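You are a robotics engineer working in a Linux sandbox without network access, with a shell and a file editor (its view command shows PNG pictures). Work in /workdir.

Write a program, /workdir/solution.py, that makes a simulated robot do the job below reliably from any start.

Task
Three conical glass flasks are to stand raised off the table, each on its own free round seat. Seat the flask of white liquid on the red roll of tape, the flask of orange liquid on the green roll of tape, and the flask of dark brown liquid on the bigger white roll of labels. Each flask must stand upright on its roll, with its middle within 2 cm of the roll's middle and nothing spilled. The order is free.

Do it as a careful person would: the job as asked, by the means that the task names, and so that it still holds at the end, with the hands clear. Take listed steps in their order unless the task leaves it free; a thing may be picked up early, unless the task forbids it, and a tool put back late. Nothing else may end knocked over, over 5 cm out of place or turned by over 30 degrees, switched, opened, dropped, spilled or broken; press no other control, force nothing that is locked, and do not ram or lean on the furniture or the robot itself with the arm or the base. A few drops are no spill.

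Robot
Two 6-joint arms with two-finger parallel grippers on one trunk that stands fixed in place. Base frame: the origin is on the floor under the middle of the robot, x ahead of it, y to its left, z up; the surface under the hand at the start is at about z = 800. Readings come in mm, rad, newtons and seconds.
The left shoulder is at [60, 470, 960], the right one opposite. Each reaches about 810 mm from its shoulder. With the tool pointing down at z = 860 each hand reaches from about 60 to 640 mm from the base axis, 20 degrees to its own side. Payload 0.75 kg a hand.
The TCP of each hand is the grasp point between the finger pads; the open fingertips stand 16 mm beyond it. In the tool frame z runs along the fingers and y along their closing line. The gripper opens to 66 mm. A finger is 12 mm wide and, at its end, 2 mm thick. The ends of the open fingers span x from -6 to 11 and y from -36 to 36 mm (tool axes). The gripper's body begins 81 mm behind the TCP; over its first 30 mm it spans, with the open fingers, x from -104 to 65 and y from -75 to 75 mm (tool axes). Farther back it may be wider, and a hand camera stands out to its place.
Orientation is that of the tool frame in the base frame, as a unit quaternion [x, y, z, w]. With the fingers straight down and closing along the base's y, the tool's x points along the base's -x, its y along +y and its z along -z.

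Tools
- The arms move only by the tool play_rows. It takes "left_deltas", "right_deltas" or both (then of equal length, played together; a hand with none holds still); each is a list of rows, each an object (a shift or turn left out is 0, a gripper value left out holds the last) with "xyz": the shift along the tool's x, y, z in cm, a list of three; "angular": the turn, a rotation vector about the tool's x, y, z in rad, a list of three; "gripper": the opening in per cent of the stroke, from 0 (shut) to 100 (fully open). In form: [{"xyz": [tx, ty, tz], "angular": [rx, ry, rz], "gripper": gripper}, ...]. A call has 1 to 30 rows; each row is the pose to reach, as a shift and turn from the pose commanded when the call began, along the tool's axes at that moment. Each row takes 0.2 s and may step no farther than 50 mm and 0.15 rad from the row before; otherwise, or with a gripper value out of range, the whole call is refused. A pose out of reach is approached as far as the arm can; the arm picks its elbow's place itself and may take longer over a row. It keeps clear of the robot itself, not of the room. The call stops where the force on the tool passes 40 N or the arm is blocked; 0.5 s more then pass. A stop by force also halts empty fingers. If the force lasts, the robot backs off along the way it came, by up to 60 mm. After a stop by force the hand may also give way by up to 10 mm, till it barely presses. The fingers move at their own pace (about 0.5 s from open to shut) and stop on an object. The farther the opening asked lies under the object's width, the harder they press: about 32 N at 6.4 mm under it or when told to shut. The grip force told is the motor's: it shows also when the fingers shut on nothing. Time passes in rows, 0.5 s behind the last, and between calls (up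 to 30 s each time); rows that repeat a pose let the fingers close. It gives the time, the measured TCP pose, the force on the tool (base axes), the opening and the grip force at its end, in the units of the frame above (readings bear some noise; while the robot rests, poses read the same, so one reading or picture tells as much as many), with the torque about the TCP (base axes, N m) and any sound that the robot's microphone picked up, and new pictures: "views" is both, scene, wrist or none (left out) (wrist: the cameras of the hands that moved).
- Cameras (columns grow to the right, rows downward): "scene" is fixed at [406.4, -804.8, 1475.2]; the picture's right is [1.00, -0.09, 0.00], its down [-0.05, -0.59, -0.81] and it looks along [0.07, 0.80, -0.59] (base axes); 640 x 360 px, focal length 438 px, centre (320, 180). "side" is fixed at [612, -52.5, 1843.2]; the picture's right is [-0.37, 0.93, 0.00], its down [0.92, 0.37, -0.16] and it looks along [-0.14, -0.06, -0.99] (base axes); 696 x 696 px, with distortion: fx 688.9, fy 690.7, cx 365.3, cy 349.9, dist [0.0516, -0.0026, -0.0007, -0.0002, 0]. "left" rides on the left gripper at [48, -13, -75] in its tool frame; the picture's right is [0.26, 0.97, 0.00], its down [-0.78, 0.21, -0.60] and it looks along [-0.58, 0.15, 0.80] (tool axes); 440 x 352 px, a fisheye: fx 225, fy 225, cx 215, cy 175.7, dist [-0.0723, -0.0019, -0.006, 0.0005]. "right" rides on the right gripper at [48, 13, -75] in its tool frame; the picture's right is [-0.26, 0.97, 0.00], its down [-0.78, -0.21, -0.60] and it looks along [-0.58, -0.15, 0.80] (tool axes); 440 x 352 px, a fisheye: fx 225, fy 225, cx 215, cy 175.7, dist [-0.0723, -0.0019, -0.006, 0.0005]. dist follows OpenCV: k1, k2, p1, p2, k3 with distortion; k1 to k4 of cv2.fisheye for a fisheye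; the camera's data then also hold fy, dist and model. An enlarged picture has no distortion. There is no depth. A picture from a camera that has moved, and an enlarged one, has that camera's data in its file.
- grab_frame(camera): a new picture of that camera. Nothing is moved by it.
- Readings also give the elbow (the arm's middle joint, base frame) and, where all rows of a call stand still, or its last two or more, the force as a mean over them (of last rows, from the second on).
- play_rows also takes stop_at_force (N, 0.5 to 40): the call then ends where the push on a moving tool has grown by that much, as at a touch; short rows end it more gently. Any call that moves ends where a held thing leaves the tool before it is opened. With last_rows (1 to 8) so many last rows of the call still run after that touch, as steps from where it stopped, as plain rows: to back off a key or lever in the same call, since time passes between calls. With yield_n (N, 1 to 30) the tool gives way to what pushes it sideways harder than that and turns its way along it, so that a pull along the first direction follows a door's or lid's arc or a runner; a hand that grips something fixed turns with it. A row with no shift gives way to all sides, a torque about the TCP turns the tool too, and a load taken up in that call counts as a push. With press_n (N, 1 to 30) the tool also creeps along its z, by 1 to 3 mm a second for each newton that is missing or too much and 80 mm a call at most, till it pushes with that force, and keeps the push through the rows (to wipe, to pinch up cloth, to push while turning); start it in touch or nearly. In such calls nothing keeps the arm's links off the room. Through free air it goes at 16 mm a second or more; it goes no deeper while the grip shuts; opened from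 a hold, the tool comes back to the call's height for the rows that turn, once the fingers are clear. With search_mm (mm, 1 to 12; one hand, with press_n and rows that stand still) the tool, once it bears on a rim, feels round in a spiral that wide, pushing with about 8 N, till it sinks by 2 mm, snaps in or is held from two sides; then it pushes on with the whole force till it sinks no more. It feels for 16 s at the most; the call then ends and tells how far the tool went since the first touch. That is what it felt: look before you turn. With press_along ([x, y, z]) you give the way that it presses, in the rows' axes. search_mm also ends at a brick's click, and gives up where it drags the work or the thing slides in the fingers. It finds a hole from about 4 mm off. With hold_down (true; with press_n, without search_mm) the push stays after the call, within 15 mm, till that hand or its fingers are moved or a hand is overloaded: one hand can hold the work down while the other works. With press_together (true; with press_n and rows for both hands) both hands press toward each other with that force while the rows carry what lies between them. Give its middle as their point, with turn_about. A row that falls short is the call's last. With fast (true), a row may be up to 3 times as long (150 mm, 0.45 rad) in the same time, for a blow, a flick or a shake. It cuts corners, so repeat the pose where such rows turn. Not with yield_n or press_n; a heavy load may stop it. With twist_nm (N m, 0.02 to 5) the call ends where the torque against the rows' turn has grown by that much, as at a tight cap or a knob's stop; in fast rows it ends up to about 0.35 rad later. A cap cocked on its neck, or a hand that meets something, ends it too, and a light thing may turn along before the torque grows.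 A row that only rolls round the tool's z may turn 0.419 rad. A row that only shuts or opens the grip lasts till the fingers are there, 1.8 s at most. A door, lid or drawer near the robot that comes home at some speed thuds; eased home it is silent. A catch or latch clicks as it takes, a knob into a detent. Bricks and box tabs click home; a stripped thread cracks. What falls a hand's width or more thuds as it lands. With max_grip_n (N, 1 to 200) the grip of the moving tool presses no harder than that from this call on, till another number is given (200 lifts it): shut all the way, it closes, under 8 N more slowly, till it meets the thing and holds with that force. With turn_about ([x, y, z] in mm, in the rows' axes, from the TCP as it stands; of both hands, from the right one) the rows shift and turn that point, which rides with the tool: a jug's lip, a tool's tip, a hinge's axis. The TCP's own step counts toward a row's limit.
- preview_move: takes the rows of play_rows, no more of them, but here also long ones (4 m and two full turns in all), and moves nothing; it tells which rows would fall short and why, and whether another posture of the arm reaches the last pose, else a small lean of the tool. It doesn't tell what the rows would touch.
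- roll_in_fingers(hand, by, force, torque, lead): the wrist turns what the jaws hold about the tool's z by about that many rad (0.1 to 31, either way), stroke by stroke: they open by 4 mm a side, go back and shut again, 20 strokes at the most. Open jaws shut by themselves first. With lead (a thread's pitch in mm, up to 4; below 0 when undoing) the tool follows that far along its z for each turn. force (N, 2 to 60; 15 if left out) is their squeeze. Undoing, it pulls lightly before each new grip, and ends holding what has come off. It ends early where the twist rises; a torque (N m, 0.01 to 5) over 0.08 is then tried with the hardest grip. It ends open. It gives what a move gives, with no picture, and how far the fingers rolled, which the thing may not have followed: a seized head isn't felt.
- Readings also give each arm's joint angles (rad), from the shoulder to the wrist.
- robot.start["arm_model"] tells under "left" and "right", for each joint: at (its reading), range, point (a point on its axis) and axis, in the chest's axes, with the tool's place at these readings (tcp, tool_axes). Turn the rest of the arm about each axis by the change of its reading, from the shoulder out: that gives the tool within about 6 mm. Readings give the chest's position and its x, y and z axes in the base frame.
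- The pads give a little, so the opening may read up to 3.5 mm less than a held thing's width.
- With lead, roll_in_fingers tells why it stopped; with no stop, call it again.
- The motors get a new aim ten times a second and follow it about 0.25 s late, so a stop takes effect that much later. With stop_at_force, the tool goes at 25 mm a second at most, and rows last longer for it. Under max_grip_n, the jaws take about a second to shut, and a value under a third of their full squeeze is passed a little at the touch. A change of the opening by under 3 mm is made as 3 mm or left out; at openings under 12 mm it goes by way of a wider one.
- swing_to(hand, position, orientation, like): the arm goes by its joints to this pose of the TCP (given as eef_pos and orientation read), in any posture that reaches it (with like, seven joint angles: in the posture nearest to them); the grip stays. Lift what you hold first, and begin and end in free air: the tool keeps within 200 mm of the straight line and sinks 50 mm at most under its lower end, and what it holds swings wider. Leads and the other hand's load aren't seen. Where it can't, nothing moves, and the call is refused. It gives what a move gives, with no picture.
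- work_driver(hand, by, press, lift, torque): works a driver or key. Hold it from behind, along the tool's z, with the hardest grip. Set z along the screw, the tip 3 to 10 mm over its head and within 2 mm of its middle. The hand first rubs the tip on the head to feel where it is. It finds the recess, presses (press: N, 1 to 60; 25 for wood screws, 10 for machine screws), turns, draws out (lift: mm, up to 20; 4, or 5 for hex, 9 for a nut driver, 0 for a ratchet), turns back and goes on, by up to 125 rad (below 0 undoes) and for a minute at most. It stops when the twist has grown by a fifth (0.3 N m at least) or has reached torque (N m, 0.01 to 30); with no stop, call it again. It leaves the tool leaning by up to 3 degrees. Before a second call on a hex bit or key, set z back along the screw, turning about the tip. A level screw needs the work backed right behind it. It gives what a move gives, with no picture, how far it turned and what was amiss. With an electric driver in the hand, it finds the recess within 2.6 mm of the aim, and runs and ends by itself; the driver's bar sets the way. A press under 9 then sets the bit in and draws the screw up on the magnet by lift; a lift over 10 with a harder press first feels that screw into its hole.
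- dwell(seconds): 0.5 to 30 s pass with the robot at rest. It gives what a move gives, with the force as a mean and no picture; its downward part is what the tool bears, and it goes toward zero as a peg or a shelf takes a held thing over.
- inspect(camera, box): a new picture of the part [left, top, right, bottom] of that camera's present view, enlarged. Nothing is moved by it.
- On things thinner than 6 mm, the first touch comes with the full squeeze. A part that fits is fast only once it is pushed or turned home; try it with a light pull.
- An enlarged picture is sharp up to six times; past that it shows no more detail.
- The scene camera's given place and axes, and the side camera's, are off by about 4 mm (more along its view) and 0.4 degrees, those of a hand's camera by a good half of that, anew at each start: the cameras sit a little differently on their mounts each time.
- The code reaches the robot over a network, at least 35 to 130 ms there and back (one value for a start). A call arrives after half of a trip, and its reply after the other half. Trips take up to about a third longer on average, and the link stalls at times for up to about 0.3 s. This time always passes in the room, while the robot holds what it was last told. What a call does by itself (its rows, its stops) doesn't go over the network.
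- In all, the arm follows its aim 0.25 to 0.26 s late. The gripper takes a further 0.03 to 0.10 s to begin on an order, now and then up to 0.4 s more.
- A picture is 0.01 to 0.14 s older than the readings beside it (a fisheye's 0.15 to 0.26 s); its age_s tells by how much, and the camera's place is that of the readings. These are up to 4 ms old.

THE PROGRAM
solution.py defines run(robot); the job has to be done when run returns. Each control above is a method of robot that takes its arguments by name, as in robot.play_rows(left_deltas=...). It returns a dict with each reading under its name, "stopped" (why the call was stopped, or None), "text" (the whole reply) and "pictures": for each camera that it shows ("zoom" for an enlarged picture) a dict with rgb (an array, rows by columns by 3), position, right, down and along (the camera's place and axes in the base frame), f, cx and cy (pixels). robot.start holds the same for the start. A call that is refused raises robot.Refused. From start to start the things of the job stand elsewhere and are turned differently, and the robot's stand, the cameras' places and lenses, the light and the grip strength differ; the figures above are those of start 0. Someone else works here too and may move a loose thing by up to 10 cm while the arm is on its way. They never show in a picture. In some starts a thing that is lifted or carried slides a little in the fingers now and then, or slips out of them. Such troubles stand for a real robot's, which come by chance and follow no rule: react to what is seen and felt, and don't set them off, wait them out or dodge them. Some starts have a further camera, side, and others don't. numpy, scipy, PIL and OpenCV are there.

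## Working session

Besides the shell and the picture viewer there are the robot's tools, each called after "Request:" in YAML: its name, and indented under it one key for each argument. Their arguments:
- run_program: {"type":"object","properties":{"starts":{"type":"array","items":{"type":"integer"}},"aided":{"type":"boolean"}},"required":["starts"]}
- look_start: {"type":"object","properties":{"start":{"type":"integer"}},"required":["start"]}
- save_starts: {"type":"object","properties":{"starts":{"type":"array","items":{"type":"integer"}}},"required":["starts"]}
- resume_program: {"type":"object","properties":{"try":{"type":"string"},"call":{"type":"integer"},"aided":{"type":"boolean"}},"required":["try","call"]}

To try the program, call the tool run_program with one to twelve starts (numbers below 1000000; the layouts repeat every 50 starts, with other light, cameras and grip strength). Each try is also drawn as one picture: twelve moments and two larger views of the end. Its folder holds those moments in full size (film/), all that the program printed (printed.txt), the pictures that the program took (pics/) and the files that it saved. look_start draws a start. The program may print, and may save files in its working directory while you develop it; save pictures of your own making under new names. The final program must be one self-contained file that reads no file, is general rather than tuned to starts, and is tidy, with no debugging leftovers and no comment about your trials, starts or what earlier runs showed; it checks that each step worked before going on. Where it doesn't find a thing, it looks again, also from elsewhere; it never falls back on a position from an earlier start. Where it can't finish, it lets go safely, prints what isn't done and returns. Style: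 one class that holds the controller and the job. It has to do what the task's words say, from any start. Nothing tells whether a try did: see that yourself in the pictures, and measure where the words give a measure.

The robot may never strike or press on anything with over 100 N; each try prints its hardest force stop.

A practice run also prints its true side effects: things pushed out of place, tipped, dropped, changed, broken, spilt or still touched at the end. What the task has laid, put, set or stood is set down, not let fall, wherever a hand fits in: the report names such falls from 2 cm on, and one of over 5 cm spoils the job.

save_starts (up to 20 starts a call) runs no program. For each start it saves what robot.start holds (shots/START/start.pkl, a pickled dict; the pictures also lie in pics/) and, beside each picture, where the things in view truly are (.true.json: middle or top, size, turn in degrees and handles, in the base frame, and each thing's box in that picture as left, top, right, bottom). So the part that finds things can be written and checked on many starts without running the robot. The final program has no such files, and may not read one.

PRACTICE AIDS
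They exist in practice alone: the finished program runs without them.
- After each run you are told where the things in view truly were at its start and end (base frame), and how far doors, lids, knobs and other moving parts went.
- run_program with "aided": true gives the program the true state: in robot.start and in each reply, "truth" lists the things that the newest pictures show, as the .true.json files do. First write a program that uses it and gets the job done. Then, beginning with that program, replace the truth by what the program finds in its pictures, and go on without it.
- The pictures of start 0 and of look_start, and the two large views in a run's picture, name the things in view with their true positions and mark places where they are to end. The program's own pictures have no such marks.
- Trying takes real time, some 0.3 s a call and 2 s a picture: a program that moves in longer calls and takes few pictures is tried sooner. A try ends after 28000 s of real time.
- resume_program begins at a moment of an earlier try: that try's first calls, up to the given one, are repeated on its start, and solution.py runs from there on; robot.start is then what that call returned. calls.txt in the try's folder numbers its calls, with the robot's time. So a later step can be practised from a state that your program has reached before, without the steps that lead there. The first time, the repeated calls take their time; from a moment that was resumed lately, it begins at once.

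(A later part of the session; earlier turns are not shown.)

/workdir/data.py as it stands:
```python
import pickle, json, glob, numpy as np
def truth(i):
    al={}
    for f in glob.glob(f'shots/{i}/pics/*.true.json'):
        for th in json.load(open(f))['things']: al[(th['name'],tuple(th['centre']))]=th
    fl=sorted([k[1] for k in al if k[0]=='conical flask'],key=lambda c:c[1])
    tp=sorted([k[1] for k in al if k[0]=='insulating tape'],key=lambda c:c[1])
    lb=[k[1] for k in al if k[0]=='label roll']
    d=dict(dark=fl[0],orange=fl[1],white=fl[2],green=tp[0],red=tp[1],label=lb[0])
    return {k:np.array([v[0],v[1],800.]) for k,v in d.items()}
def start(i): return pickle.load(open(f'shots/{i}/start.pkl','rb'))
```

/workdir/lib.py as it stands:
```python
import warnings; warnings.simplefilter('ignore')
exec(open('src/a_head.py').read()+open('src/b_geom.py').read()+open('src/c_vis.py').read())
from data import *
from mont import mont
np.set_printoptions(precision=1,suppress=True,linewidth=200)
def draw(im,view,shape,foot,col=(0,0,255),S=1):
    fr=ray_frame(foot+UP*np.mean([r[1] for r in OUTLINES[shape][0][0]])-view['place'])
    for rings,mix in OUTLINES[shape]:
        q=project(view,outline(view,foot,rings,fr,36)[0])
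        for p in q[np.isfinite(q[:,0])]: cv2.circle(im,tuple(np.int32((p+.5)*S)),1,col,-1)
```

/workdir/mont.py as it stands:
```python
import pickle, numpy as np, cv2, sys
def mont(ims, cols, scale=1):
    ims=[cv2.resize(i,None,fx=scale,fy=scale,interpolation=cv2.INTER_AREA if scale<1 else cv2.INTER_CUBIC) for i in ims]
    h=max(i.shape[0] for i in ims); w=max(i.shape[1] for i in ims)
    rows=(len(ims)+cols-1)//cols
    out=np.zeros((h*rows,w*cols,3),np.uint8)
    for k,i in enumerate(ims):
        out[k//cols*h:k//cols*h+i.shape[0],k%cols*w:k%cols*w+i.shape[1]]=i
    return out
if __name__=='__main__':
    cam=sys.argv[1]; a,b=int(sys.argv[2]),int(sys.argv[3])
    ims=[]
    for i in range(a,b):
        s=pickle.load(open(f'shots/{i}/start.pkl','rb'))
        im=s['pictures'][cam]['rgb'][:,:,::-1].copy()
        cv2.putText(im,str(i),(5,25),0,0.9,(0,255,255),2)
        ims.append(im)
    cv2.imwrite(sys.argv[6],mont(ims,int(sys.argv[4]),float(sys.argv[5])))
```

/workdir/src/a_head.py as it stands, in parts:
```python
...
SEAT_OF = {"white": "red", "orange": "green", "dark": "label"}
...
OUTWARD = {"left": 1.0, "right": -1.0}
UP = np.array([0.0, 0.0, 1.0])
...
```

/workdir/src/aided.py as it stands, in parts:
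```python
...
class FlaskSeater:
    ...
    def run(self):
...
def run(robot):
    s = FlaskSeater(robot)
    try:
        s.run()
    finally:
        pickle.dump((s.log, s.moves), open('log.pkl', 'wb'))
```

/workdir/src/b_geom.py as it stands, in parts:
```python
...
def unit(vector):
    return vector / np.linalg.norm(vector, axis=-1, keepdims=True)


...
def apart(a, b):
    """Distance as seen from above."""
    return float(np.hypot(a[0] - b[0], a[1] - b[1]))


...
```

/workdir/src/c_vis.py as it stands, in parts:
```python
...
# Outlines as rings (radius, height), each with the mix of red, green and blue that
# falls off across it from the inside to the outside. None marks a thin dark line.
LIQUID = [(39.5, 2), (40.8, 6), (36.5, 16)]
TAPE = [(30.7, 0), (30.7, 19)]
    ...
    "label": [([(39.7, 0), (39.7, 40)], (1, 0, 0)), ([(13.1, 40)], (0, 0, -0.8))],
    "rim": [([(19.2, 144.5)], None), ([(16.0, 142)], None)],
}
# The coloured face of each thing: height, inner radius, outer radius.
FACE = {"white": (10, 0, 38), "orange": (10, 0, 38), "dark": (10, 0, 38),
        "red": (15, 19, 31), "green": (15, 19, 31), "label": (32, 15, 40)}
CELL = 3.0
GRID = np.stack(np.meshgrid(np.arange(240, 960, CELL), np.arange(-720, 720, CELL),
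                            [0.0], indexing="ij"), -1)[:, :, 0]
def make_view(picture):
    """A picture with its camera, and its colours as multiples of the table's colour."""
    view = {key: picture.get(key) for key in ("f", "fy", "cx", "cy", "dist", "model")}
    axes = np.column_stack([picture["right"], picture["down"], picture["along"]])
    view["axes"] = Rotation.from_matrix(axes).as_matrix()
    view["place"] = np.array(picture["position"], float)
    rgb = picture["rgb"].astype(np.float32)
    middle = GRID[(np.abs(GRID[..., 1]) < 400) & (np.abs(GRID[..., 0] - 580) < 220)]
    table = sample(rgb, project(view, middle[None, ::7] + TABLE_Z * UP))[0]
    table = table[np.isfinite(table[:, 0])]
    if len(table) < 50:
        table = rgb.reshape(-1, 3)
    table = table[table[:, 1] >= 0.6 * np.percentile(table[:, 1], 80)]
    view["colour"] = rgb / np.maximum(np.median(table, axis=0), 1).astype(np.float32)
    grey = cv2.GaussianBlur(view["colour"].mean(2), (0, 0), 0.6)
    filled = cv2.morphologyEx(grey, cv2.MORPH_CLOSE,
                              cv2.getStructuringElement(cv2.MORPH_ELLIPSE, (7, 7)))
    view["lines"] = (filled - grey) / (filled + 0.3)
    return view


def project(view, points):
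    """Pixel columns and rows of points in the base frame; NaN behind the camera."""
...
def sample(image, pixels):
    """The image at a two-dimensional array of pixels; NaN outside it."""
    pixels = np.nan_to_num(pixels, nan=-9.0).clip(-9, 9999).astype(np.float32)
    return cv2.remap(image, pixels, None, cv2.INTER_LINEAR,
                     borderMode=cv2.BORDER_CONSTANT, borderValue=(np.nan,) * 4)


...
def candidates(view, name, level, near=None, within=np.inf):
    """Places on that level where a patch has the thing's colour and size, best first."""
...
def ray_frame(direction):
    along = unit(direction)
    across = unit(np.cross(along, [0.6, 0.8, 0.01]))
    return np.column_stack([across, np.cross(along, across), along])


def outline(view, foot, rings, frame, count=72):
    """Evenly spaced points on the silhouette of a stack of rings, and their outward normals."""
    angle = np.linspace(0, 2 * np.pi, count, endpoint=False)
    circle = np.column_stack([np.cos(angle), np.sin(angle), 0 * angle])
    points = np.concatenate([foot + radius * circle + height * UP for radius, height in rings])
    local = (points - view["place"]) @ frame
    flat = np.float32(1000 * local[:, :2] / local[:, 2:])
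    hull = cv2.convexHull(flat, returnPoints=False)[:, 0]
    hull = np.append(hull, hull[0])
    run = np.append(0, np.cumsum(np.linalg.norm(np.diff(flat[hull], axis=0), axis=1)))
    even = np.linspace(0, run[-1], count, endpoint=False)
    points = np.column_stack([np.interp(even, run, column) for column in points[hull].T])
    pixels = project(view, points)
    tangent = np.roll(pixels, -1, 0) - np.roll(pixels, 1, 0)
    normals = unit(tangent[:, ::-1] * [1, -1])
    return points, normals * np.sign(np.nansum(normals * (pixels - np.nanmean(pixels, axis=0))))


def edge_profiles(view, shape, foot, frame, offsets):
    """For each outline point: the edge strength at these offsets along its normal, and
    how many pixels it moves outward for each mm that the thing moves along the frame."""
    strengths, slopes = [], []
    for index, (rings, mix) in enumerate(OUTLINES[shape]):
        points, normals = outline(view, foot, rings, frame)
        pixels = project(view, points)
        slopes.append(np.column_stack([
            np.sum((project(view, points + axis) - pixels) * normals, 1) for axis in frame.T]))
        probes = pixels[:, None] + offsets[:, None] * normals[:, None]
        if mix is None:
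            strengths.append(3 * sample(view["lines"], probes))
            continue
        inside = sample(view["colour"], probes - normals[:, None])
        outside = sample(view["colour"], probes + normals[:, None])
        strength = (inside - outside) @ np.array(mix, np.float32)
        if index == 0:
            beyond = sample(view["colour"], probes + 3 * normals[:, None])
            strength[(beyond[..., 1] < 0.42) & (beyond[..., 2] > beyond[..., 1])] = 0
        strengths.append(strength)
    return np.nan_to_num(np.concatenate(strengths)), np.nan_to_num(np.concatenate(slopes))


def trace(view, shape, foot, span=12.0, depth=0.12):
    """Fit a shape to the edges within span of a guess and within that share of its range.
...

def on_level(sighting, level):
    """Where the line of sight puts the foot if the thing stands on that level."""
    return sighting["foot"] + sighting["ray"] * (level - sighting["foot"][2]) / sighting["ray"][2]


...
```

View /workdir/tmp/a.png

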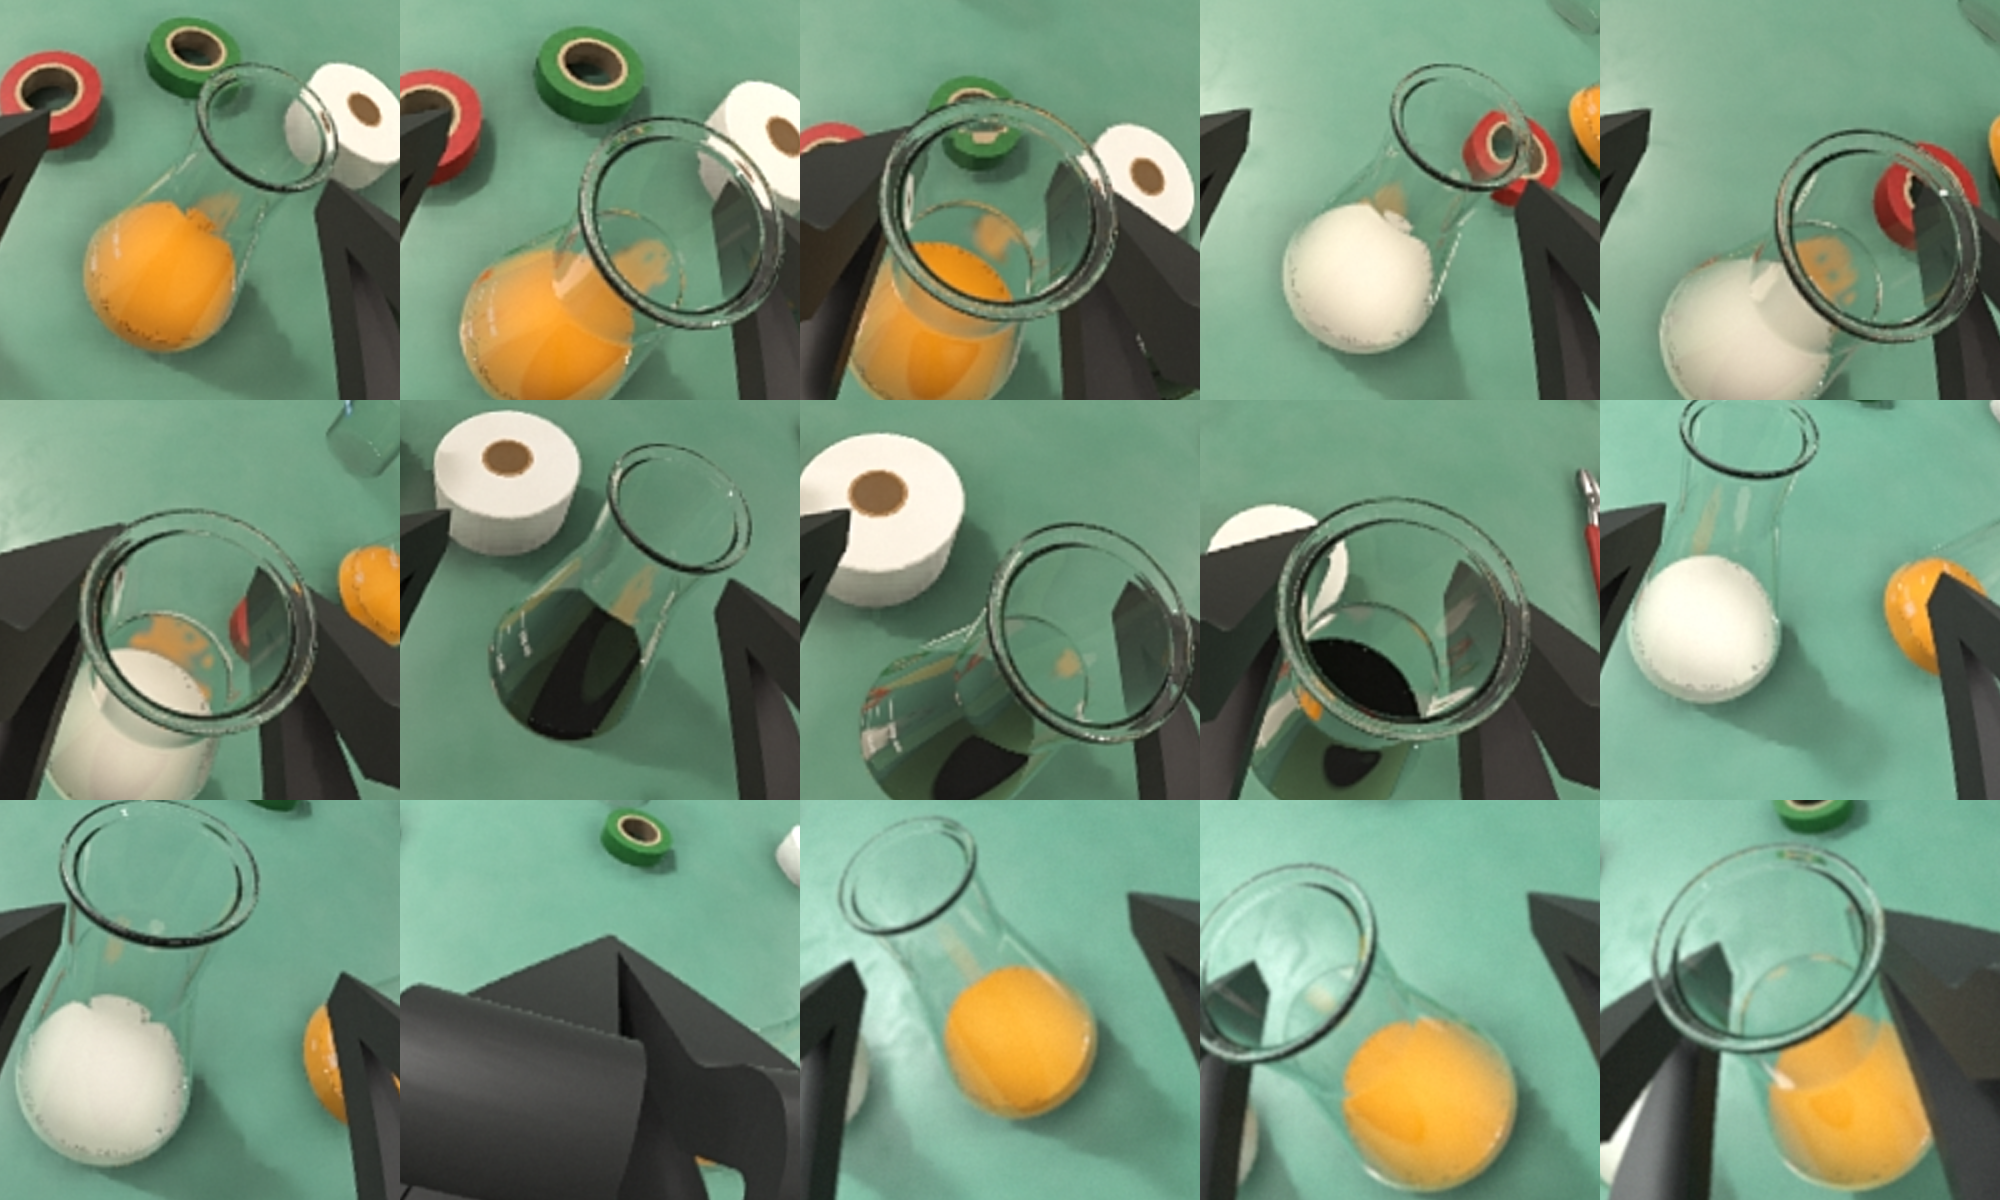

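```bash
cd /workdir && cp src/c_vis.py src/c_vis_old.py && python - <<'EOF'
s=open('src/c_vis.py').read()
s=s.replace('''# falls off across it from the inside to the outside. None marks a thin dark line.
''','''# falls off across it from the inside to the outside.
''')
s=s.replace('''    "rim": [([(19.2, 144.5)], None), ([(16.0, 142)], None)],
}
''','''}
# A flask's rim shows as two thin dark lines: radius, height, weight.
RIM = [(18.6, 144.5, 0.62), (15.9, 141.5, 0.38)]
''')
s=s.replace('''        if mix is None:
            strengths.append(3 * sample(view["lines"], probes))
            continue
''','')
s=s.replace('''    view["lines"] = (filled - grey) / (filled + 0.3)
''','''    view["lines"] = np.minimum((filled - grey) / (filled + 0.3) / 0.15, 1)
''')
s=s.replace('''def outline(view, foot, rings, frame, count=72):
    """Evenly spaced points on the silhouette of a stack of rings, and their outward normals."""
    angle = np.linspace(0, 2 * np.pi, count, endpoint=False)
    circle = np.column_stack([np.cos(angle), np.sin(angle), 0 * angle])
    points = np.concatenate([foot + radius * circle + height * UP for radius, height in rings])
''','''def outline(view, foot, rings, frame):
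    """Evenly spaced points on the silhouette of a stack of rings, and their outward normals."""
    points = np.concatenate([foot + radius * CIRCLE + height * UP for radius, height in rings])
''')
s=s.replace("even = np.linspace(0, run[-1], count, endpoint=False)","even = np.linspace(0, run[-1], len(CIRCLE), endpoint=False)")
s=s.replace('''CELL = 3.0
''','''CIRCLE = np.array([(np.cos(a), np.sin(a), 0) for a in np.radians(np.arange(0, 360, 5))])
CELL = 3.0
''')
s=s.replace('''def on_level(''','''def trace_rim(view, foot, span=10.0, depth=0.06, up=UP):
    """Like trace, for the rim of a flask whose axis points up that way."""
    sight = foot + RIM[0][1] * up - view["place"]
    distance, frame = np.linalg.norm(sight), ray_frame(sight)
    if distance < 40 or not frame[:, 2] @ view["axes"][:, 2] > 0.35:
        return None
    circle = CIRCLE[::2] @ ray_frame(up).T

    def darkness(lines, feet, grown=0.0):
        return sum(weight * np.nan_to_num(sample(lines, project(
            view, feet[:, None] + (radius + grown) * circle + height * up))).mean(1)
            for radius, height, weight in RIM)

    pixel = distance / view["f"]
    coarse = max(pixel, span / 12)
    for reach, step, far, blur in ((span, coarse, depth * distance, 0.5 * coarse / pixel),
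                                   (1.3 * coarse, coarse / 4, depth * distance / 3, 0.1)):
        sideways = np.linspace(-reach, reach, 2 * int(reach / step + 0.5) + 1)
        shifts = np.array(list(itertools.product(sideways, sideways, np.linspace(-far, far, 9))))
        feet = foot + shifts @ frame.T
        foot = feet[darkness(cv2.GaussianBlur(view["lines"], (0, 0), blur), feet).argmax()]
    support = darkness(view["lines"], foot[None]) - darkness(view["lines"], foot[None], 3 + 4 * pixel)
    spread = [0.5 + 0.4 * pixel] * 2 + [distance * (0.012 + 0.03 * pixel)]
    return {"foot": foot, "covariance": frame @ np.diag(spread) ** 2 @ frame.T,
            "ray": unit(foot + RIM[0][1] * up - view["place"]), "support": support[0]}


def on_level(''')
open('src/c_vis.py','w').write(s)
EOF
cat > dbg_rim2.py <<'EOF'
from lib import *
import time
np.set_printoptions(precision=2)
t0=time.time()
for cam in ('scene','side'):
  good={n:[] for n in SEAT_OF}; bad=[]
  for i in range(60):
    v=make_view(start(i)['pictures'][cam]); T=truth(i)
    for n in SEAT_OF:
      for g,sc in candidates(v,n,800):
        s=trace(v,n,g,depth=.02)
        if s is None or s['support']<.3: continue
        p=on_level(s,800); r=trace_rim(v,p,10,.01)
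        rs=r['support'] if r else -1
        if apart(p,T[n])<28: good[n].append((rs,s['support'],sc,i,*(on_level(r,800)-p)[:2]))
        else: bad.append((round(rs,2),round(s['support'],2),round(float(sc),2),n,i,p.round()))
  for n in good:
    G=np.array(sorted(good[n])); print(cam,n,len(G),'rim',G[:8,0],G[:8,3],'median',np.median(G[:,0]),'\n   liq sup',np.sort(G[:,1])[:8],'rim-liq',G[:,4:].mean(0),G[:,4:].std(0))
  for b in sorted(bad,key=lambda b:-b[0])[:8]: print('  bad',b)
print(time.time()-t0)
EOF
python dbg_rim2.py
```

```text
scene white 60 rim [0.32 0.36 0.37 0.38 0.38 0.41 0.41 0.43] [ 9. 12. 22. 40. 43. 37. 13. 48.] median 0.5130223035812378 
   liq sup [0.59 0.62 0.66 0.69 0.71 0.78 0.83 0.86] rim-liq [-0.11 -0.24] [1.68 1.2 ]
scene orange 60 rim [0.25 0.32 0.36 0.36 0.36 0.38 0.38 0.41] [47. 53. 16. 33. 38.  7. 11. 24.] median 0.5114157497882843 
   liq sup [0.75 0.86 0.89 0.89 0.91 0.91 0.94 0.95] rim-liq [-0.25  0.29] [1.45 2.67]
scene dark 60 rim [0.3  0.35 0.37 0.37 0.38 0.41 0.41 0.42] [ 0. 16.  7.  5. 47. 41. 44. 53.] median 0.4984656870365143 
   liq sup [0.75 0.83 0.87 0.88 0.92 0.92 0.93 0.93] rim-liq [-0.28 -0.  ] [0.85 1.06]
  bad (np.float32(0.64), np.float64(0.31), 0.51, 'orange', 35, array([784., 527., 800.]))
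  bad (np.float32(0.5), np.float64(0.39), 0.5, 'orange', 30, array([801., 442., 800.]))
  bad (np.float32(0.46), np.float64(0.39), 0.5, 'orange', 0, array([785., 328., 800.]))
  bad (np.float32(0.43), np.float64(0.39), 0.44, 'orange', 45, array([798., 443., 800.]))
  bad (np.float32(0.41), np.float64(0.44), 0.42, 'dark', 40, array([523., -25., 800.]))
  bad (np.float32(0.41), np.float64(0.4), 0.52, 'dark', 52, array([612., -14., 800.]))
  bad (np.float32(0.4), np.float64(0.39), 0.4, 'dark', 30, array([245., 626., 800.]))
  bad (np.float32(0.39), np.float64(0.59), 0.79, 'white', 4, array([ 552., -304.,  800.]))
side white 58 rim [0.38 0.39 0.42 0.43 0.44 0.45 0.47 0.47] [ 8. 45. 35.  9. 51. 46.  4. 24.] median 0.545318216085434 
   liq sup [0.52 0.65 0.69 0.72 0.73 0.73 0.74 0.75] rim-liq [ 0.11 -0.31] [0.77 1.14]
side orange 59 rim [0.26 0.33 0.34 0.34 0.36 0.37 0.37 0.37] [50.  9. 38. 59. 40. 25. 36. 54.] median 0.43391403555870056 
   liq sup [0.6  0.64 0.65 0.71 0.72 0.73 0.73 0.74] rim-liq [-0.45 -0.64] [0.78 0.97]
side dark 59 rim [0.03 0.07 0.08 0.11 0.13 0.15 0.15 0.16] [45.  1.  7. 30. 34. 55. 40. 46.] median 0.22327770292758942 
   liq sup [0.55 0.55 0.57 0.59 0.63 0.64 0.64 0.65] rim-liq [0.08 0.08] [2.28 3.23]
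  bad (np.float32(0.4), np.float64(0.34), 0.61, 'dark', 20, array([ 530., -434.,  800.]))
  bad (np.float32(0.27), np.float64(0.37), 0.63, 'dark', 3, array([254., 224., 800.]))
  bad (np.float32(0.24), np.float64(0.33), 0.57, 'dark', 11, array([276.,   8., 800.]))
  bad (np.float32(0.24), np.float64(0.33), 0.86, 'dark', 51, array([ 267., -192.,  800.]))
  bad (np.float32(0.21), np.float64(0.31), 0.7, 'dark', 57, array([263., 164., 800.]))
  bad (np.float32(0.2), np.float64(0.33), 0.73, 'dark', 34, array([ 391., -116.,  800.]))
  bad (np.float32(0.19), np.float64(0.32), 0.65, 'dark', 45, array([326., -78., 800.]))
  bad (np.float32(0.17), np.float64(0.34), 0.69, 'dark', 7, array([ 390., -217.,  800.]))
39.445582151412964
```

```bash
cd /workdir && python - <<'EOF'
from lib import *
L,M=pickle.load(open('runs/006_start5/log.pkl','rb'))
for t in L[6]['truth']['scene']: print(t)
Z=np.array([[start(i)[h+'_eef_pos'] for h in OUTWARD] for i in range(60)])
print(Z.min(0),Z.max(0))
s=start(3); print(s.keys()); print(s['arm_model']['left'])
print({k:(v if k!='rgb' else v.shape) for k,v in s['pictures']['left'].items()})
EOF
head -30 runs/006_start5/calls.txt; tail -5 runs/006_start5/calls.txt
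```

```text
{'name': 'conical flask', 'centre': [420.0, 200.0, 872.0], 'size': [84.0, 84.0, 145.0], 'yaw': 180.0, 'tilt': 0, 'foot_top_z': [800.0, 945.0]}
{'name': 'insulating tape', 'centre': [520.0, 122.0, 809.0], 'size': [62.0, 62.0, 19.0], 'yaw': 39.0, 'tilt': 0, 'foot_top_z': [800.0, 819.0]}
{'name': 'conical flask', 'centre': [484.0, 55.0, 942.0], 'size': [84.0, 84.0, 145.0], 'yaw': -176.0, 'tilt': 5, 'foot_top_z': [866.0, 1017.0]}
{'name': 'insulating tape', 'centre': [568.0, 33.0, 809.0], 'size': [62.0, 62.0, 19.0], 'yaw': -179.0, 'tilt': 0, 'foot_top_z': [800.0, 819.0]}
{'name': 'conical flask', 'centre': [420.0, -100.0, 872.0], 'size': [84.0, 84.0, 145.0], 'yaw': 180.0, 'tilt': 0, 'foot_top_z': [800.0, 945.0]}
{'name': 'label roll', 'centre': [524.0, -74.0, 820.0], 'size': [80.0, 80.0, 40.0], 'yaw': 101.0, 'tilt': 0, 'foot_top_z': [800.0, 840.0]}
{'name': 'glass beaker', 'centre': [750.0, 50.0, 850.0], 'size': [76.0, 74.0, 100.0], 'yaw': 180.0, 'tilt': 0, 'foot_top_z': [800.0, 900.0]}
{'name': 'cross screwdriver', 'centre': [550.0, -450.0, 815.0], 'size': [204.0, 34.0, 31.0], 'yaw': -170.0, 'tilt': 0, 'foot_top_z': [800.0, 831.0], 'handles': [[605.0, -440.0, 815.0]]}
{'name': 'pliers', 'centre': [550.0, -378.0, 808.0], 'size': [173.0, 40.0, 16.0], 'yaw': -5.0, 'tilt': 1, 'foot_top_z': [798.0, 817.0], 'handles': [[511.0, -367.0, 807.0]]}
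[[ 261.5   37.1 1033.8]
 [ 259.1 -254.1 1034.7]] [[ 403.5  689.2 1119.8]
 [ 369.7  -57.5 1147.9]]
dict_keys(['stopped', 'text', 'clock', 'left_eef_pos', 'left_orientation', 'left_wrist_force', 'left_wrist_torque', 'left_gripper_width', 'left_grip_force', 'left_joint angles', 'left_elbow', 'right_eef_pos', 'right_orientation', 'right_wrist_force', 'right_wrist_torque', 'right_gripper_width', 'right_grip_force', 'right_joint angles', 'right_elbow', 'chest position', 'chest axes', 'pictures', 'arm_model'])
{'at': [0.895, 0.23387, 0.0, 1.34355, -0.00105, 1.57621, 0.89291], 'range': [[-3.05433, 3.05433], [-1.81514, 1.22173], [0.0, 0.0], [0.03491, 3.10669], [-3.05433, 3.05433], [-1.8326, 2.19911], [-3.05433, 3.05433]], 'point': [[60.0, 470.0, -48.0], [60.0, 470.0, 0.0], [60.0, 470.0, 0.0], [139.7, 370.6, 278.0], [264.8, 214.5, 276.7], [327.4, 136.5, 276.1], [326.7, 137.6, 171.3]], 'axis': [[0.0, 0.0, -1.0], [0.7802, 0.6255, 0.0], [0.0, 0.0, 0.0], [0.7802, 0.6255, 0.0], [-0.6255, 0.7802, 0.0066], [0.7802, 0.6255, 0.0011], [0.0067, -0.0101, 0.9999]], 'slides': [False, False, False, False, False, False, False], 'tcp': [326.1, 138.5, 76.3], 'tool_axes': [[-1.0, 0.0012, 0.0059], [0.0013, 0.9999, 0.01], [-0.0059, 0.0101, -0.9999]]}
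{'position': array([ 278.9,  125.2, 1111.4]), 'right': array([-0.3,  1. ,  0. ]), 'down': array([0.8, 0.2, 0.6]), 'along': array([ 0.6,  0.2, -0.8]), 'f': 225.0, 'cx': 215.0, 'cy': 175.7, 'fy': 225.0, 'dist': array([-0.1, -0. , -0. ,  0. ]), 'model': 'fisheye', 'age_s': 0.241, 'rgb': (352, 440, 3)}
1 1.8 s swing_to
2 4.2 s swing_to
3 6.2 s swing_to
4 8.5 s swing_to
5 8.7 s grab_frame
6 8.8 s grab_frame
7 9.0 s grab_frame
8 9.1 s grab_frame
9 12.9 s play_rows
10 13.0 s grab_frame
11 15.0 s play_rows
12 15.2 s grab_frame
13 15.3 s grab_frame
14 16.5 s play_rows
15 17.4 s play_rows
16 17.5 s grab_frame
17 19.1 s play_rows
18 19.2 s grab_frame
19 20.5 s play_rows
20 22.1 s play_rows
21 23.4 s play_rows
22 23.5 s grab_frame
23 23.6 s grab_frame
24 25.1 s play_rows
25 25.2 s grab_frame
26 25.3 s grab_frame
27 25.4 s grab_frame
28 27.4 s play_rows
29 28.6 s play_rows
30 28.8 s grab_frame
119 111.4 s play_rows
120 111.5 s grab_frame
121 115.8 s play_rows
122 115.9 s grab_frame
123 116.0 s grab_frame
```

```bash
cd /workdir && cat > dbg_beaker.py <<'EOF'
from lib import *
def beaker(i):
    for f in glob.glob(f'shots/{i}/pics/*.true.json'):
        for th in json.load(open(f))['things']:
            if 'beaker' in th['name']: return np.array([*th['centre'][:2],800.])
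if __name__=='__main__':
  ims=[]
  for cam in ('scene','side'):
    for i in (0,1,2,3,5,7,9,39):
        pic=start(i)['pictures'][cam]; v=make_view(pic); b=beaker(i)
        c=project(v,b+50*UP).astype(int)
        for im in (pic['rgb'][:,:,::-1], cv2.cvtColor(np.uint8(255*v['lines']),cv2.COLOR_GRAY2BGR)):
            im=cv2.copyMakeBorder(np.ascontiguousarray(im),50,50,50,50,0)
            ims.append(cv2.resize(im[c[1]:c[1]+100,c[0]:c[0]+100],None,fx=2.4,fy=2.4,interpolation=cv2.INTER_CUBIC))
  cv2.imwrite('tmp/a.png',mont(ims,8))
EOF
python dbg_beaker.py
```

```text
Traceback (most recent call last):
  File "/workdir/dbg_beaker.py", line 11, in <module>
    c=project(v,b+50*UP).astype(int)
                ~^~~~~~
TypeError: unsupported operand type(s) for +: 'NoneType' and 'float'
```

View /workdir/tmp/a.png

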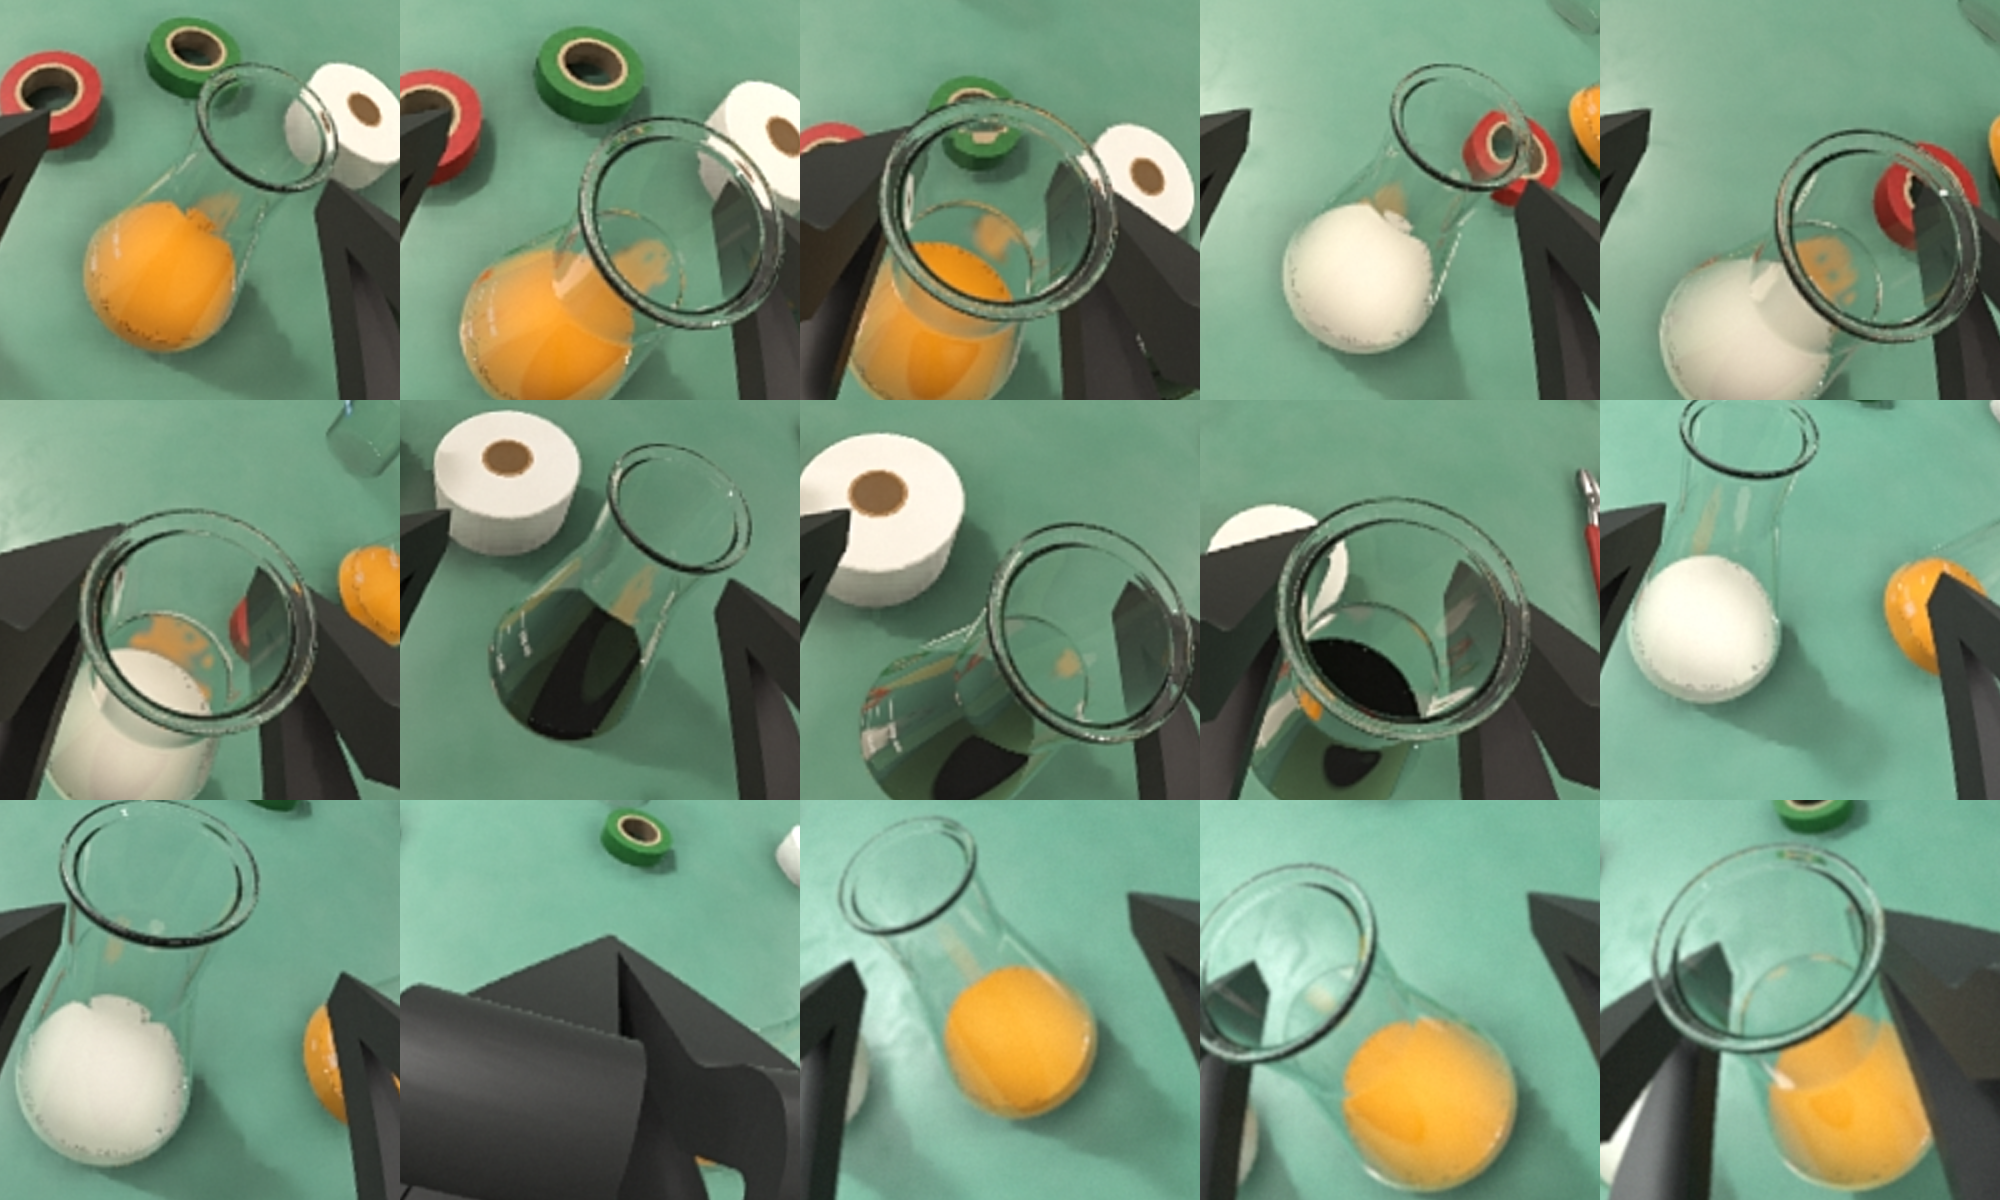

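```bash
cd /workdir && python - <<'EOF'
from lib import *
from dbg_beaker import beaker
import collections
N=collections.defaultdict(list)
for i in range(50):
    al={}
    for f in glob.glob(f'shots/{i}/pics/*.true.json'):
        for th in json.load(open(f))['things']: al[(th['name'],tuple(th['centre']))]=th
    T=truth(i)
    for (n,c),th in al.items():
        if n not in ('conical flask','insulating tape','label roll'): N[n].append((i,*(np.array(c)-T['orange'])[:2],*th['size']))
for n,v in N.items():
    v=np.array(v); print(n,len(v),'rel to orange min',v[:,1:3].min(0),'max',v[:,1:3].max(0),'size',v[:,3:].mean(0))
print([i for i in range(60) if beaker(i) is None])
EOF
sed -i 's/for i in (0,1,2,3,5,7,9,39):/for i in [i for i in (0,1,2,3,4,5,6,7,8,9,39,10,11,12) if beaker(i) is not None][:8]:/' dbg_beaker.py && python dbg_beaker.py && echo ok
```

```text
Traceback (most recent call last):
  File "<stdin>", line 11, in <module>
KeyError: 'size'
Traceback (most recent call last):
  File "/workdir/dbg_beaker.py", line 15, in <module>
    cv2.imwrite('tmp/a.png',mont(ims,8))
                            ~~~~^^^^^^^
  File "/workdir/mont.py", line 4, in mont
    h=max(i.shape[0] for i in ims); w=max(i.shape[1] for i in ims)
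ValueError: max() iterable argument is empty
```

```bash
cd /workdir && cat shots/3/pics/*side.true.json | head -c 2500; echo; python - <<'EOF'
from lib import *
import collections
N=collections.Counter()
for i in range(50):
    al={}
    for f in glob.glob(f'shots/{i}/pics/*.true.json'):
        for th in json.load(open(f))['things']: al[(th['name'],tuple(th.get('centre',())))]=th
    N.update(n for n,c in al)
print(N)
EOF
```

```text
{"time_s": 0.0, "things": [{"name": "conical flask", "centre": [470.0, 150.0, 872.0], "size": [84.0, 84.0, 145.0], "yaw": -180.0, "tilt": 0, "foot_top_z": [800.0, 945.0], "box": [424, 393, 479, 450]}, {"name": "insulating tape", "centre": [629.0, 162.0, 809.0], "size": [62.0, 62.0, 19.0], "yaw": -101.0, "tilt": 0, "foot_top_z": [800.0, 819.0], "box": [354, 474, 395, 518]}, {"name": "conical flask", "centre": [470.0, 0.0, 872.0], "size": [84.0, 84.0, 145.0], "yaw": -180.0, "tilt": 0, "foot_top_z": [800.0, 945.0], "box": [360, 317, 416, 372]}, {"name": "insulating tape", "centre": [623.0, 22.0, 809.0], "size": [62.0, 62.0, 19.0], "yaw": -71.0, "tilt": 0, "foot_top_z": [800.0, 819.0], "box": [297, 398, 340, 441]}, {"name": "conical flask", "centre": [470.0, -150.0, 872.0], "size": [84.0, 84.0, 145.0], "yaw": -180.0, "tilt": 0, "foot_top_z": [800.0, 945.0], "box": [299, 235, 354, 296]}, {"name": "label roll", "centre": [730.0, -215.0, 820.0], "size": [80.0, 80.0, 40.0], "yaw": 139.0, "tilt": 0, "foot_top_z": [800.0, 840.0], "box": [132, 313, 192, 369]}, {"name": "pliers", "centre": [600.0, -428.0, 808.0], "size": [173.0, 40.0, 16.0], "yaw": -5.0, "tilt": 1, "foot_top_z": [798.0, 817.0], "handles": [[561.0, -417.0, 807.0]], "box": [99, 141, 191, 220]}]}
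Counter({'conical flask': 150, 'insulating tape': 100, 'label roll': 50, 'pliers': 19, 'cross screwdriver': 4, 'sponge': 1, 'tongs': 1, 'glass beaker': 1})
```

```bash
cd /workdir && python - <<'EOF'
s=open('dbg_beaker.py').read()
a=s.index("    for f in glob"); b=s.index("if __name__")
s=s[:a]+"    return truth(i)['orange']+[330,0,0]\n"+s[b:]
open('dbg_beaker.py','w').write(s)
EOF
rm tmp/a.png; python dbg_beaker.py && echo ok
```

```text
ok
```

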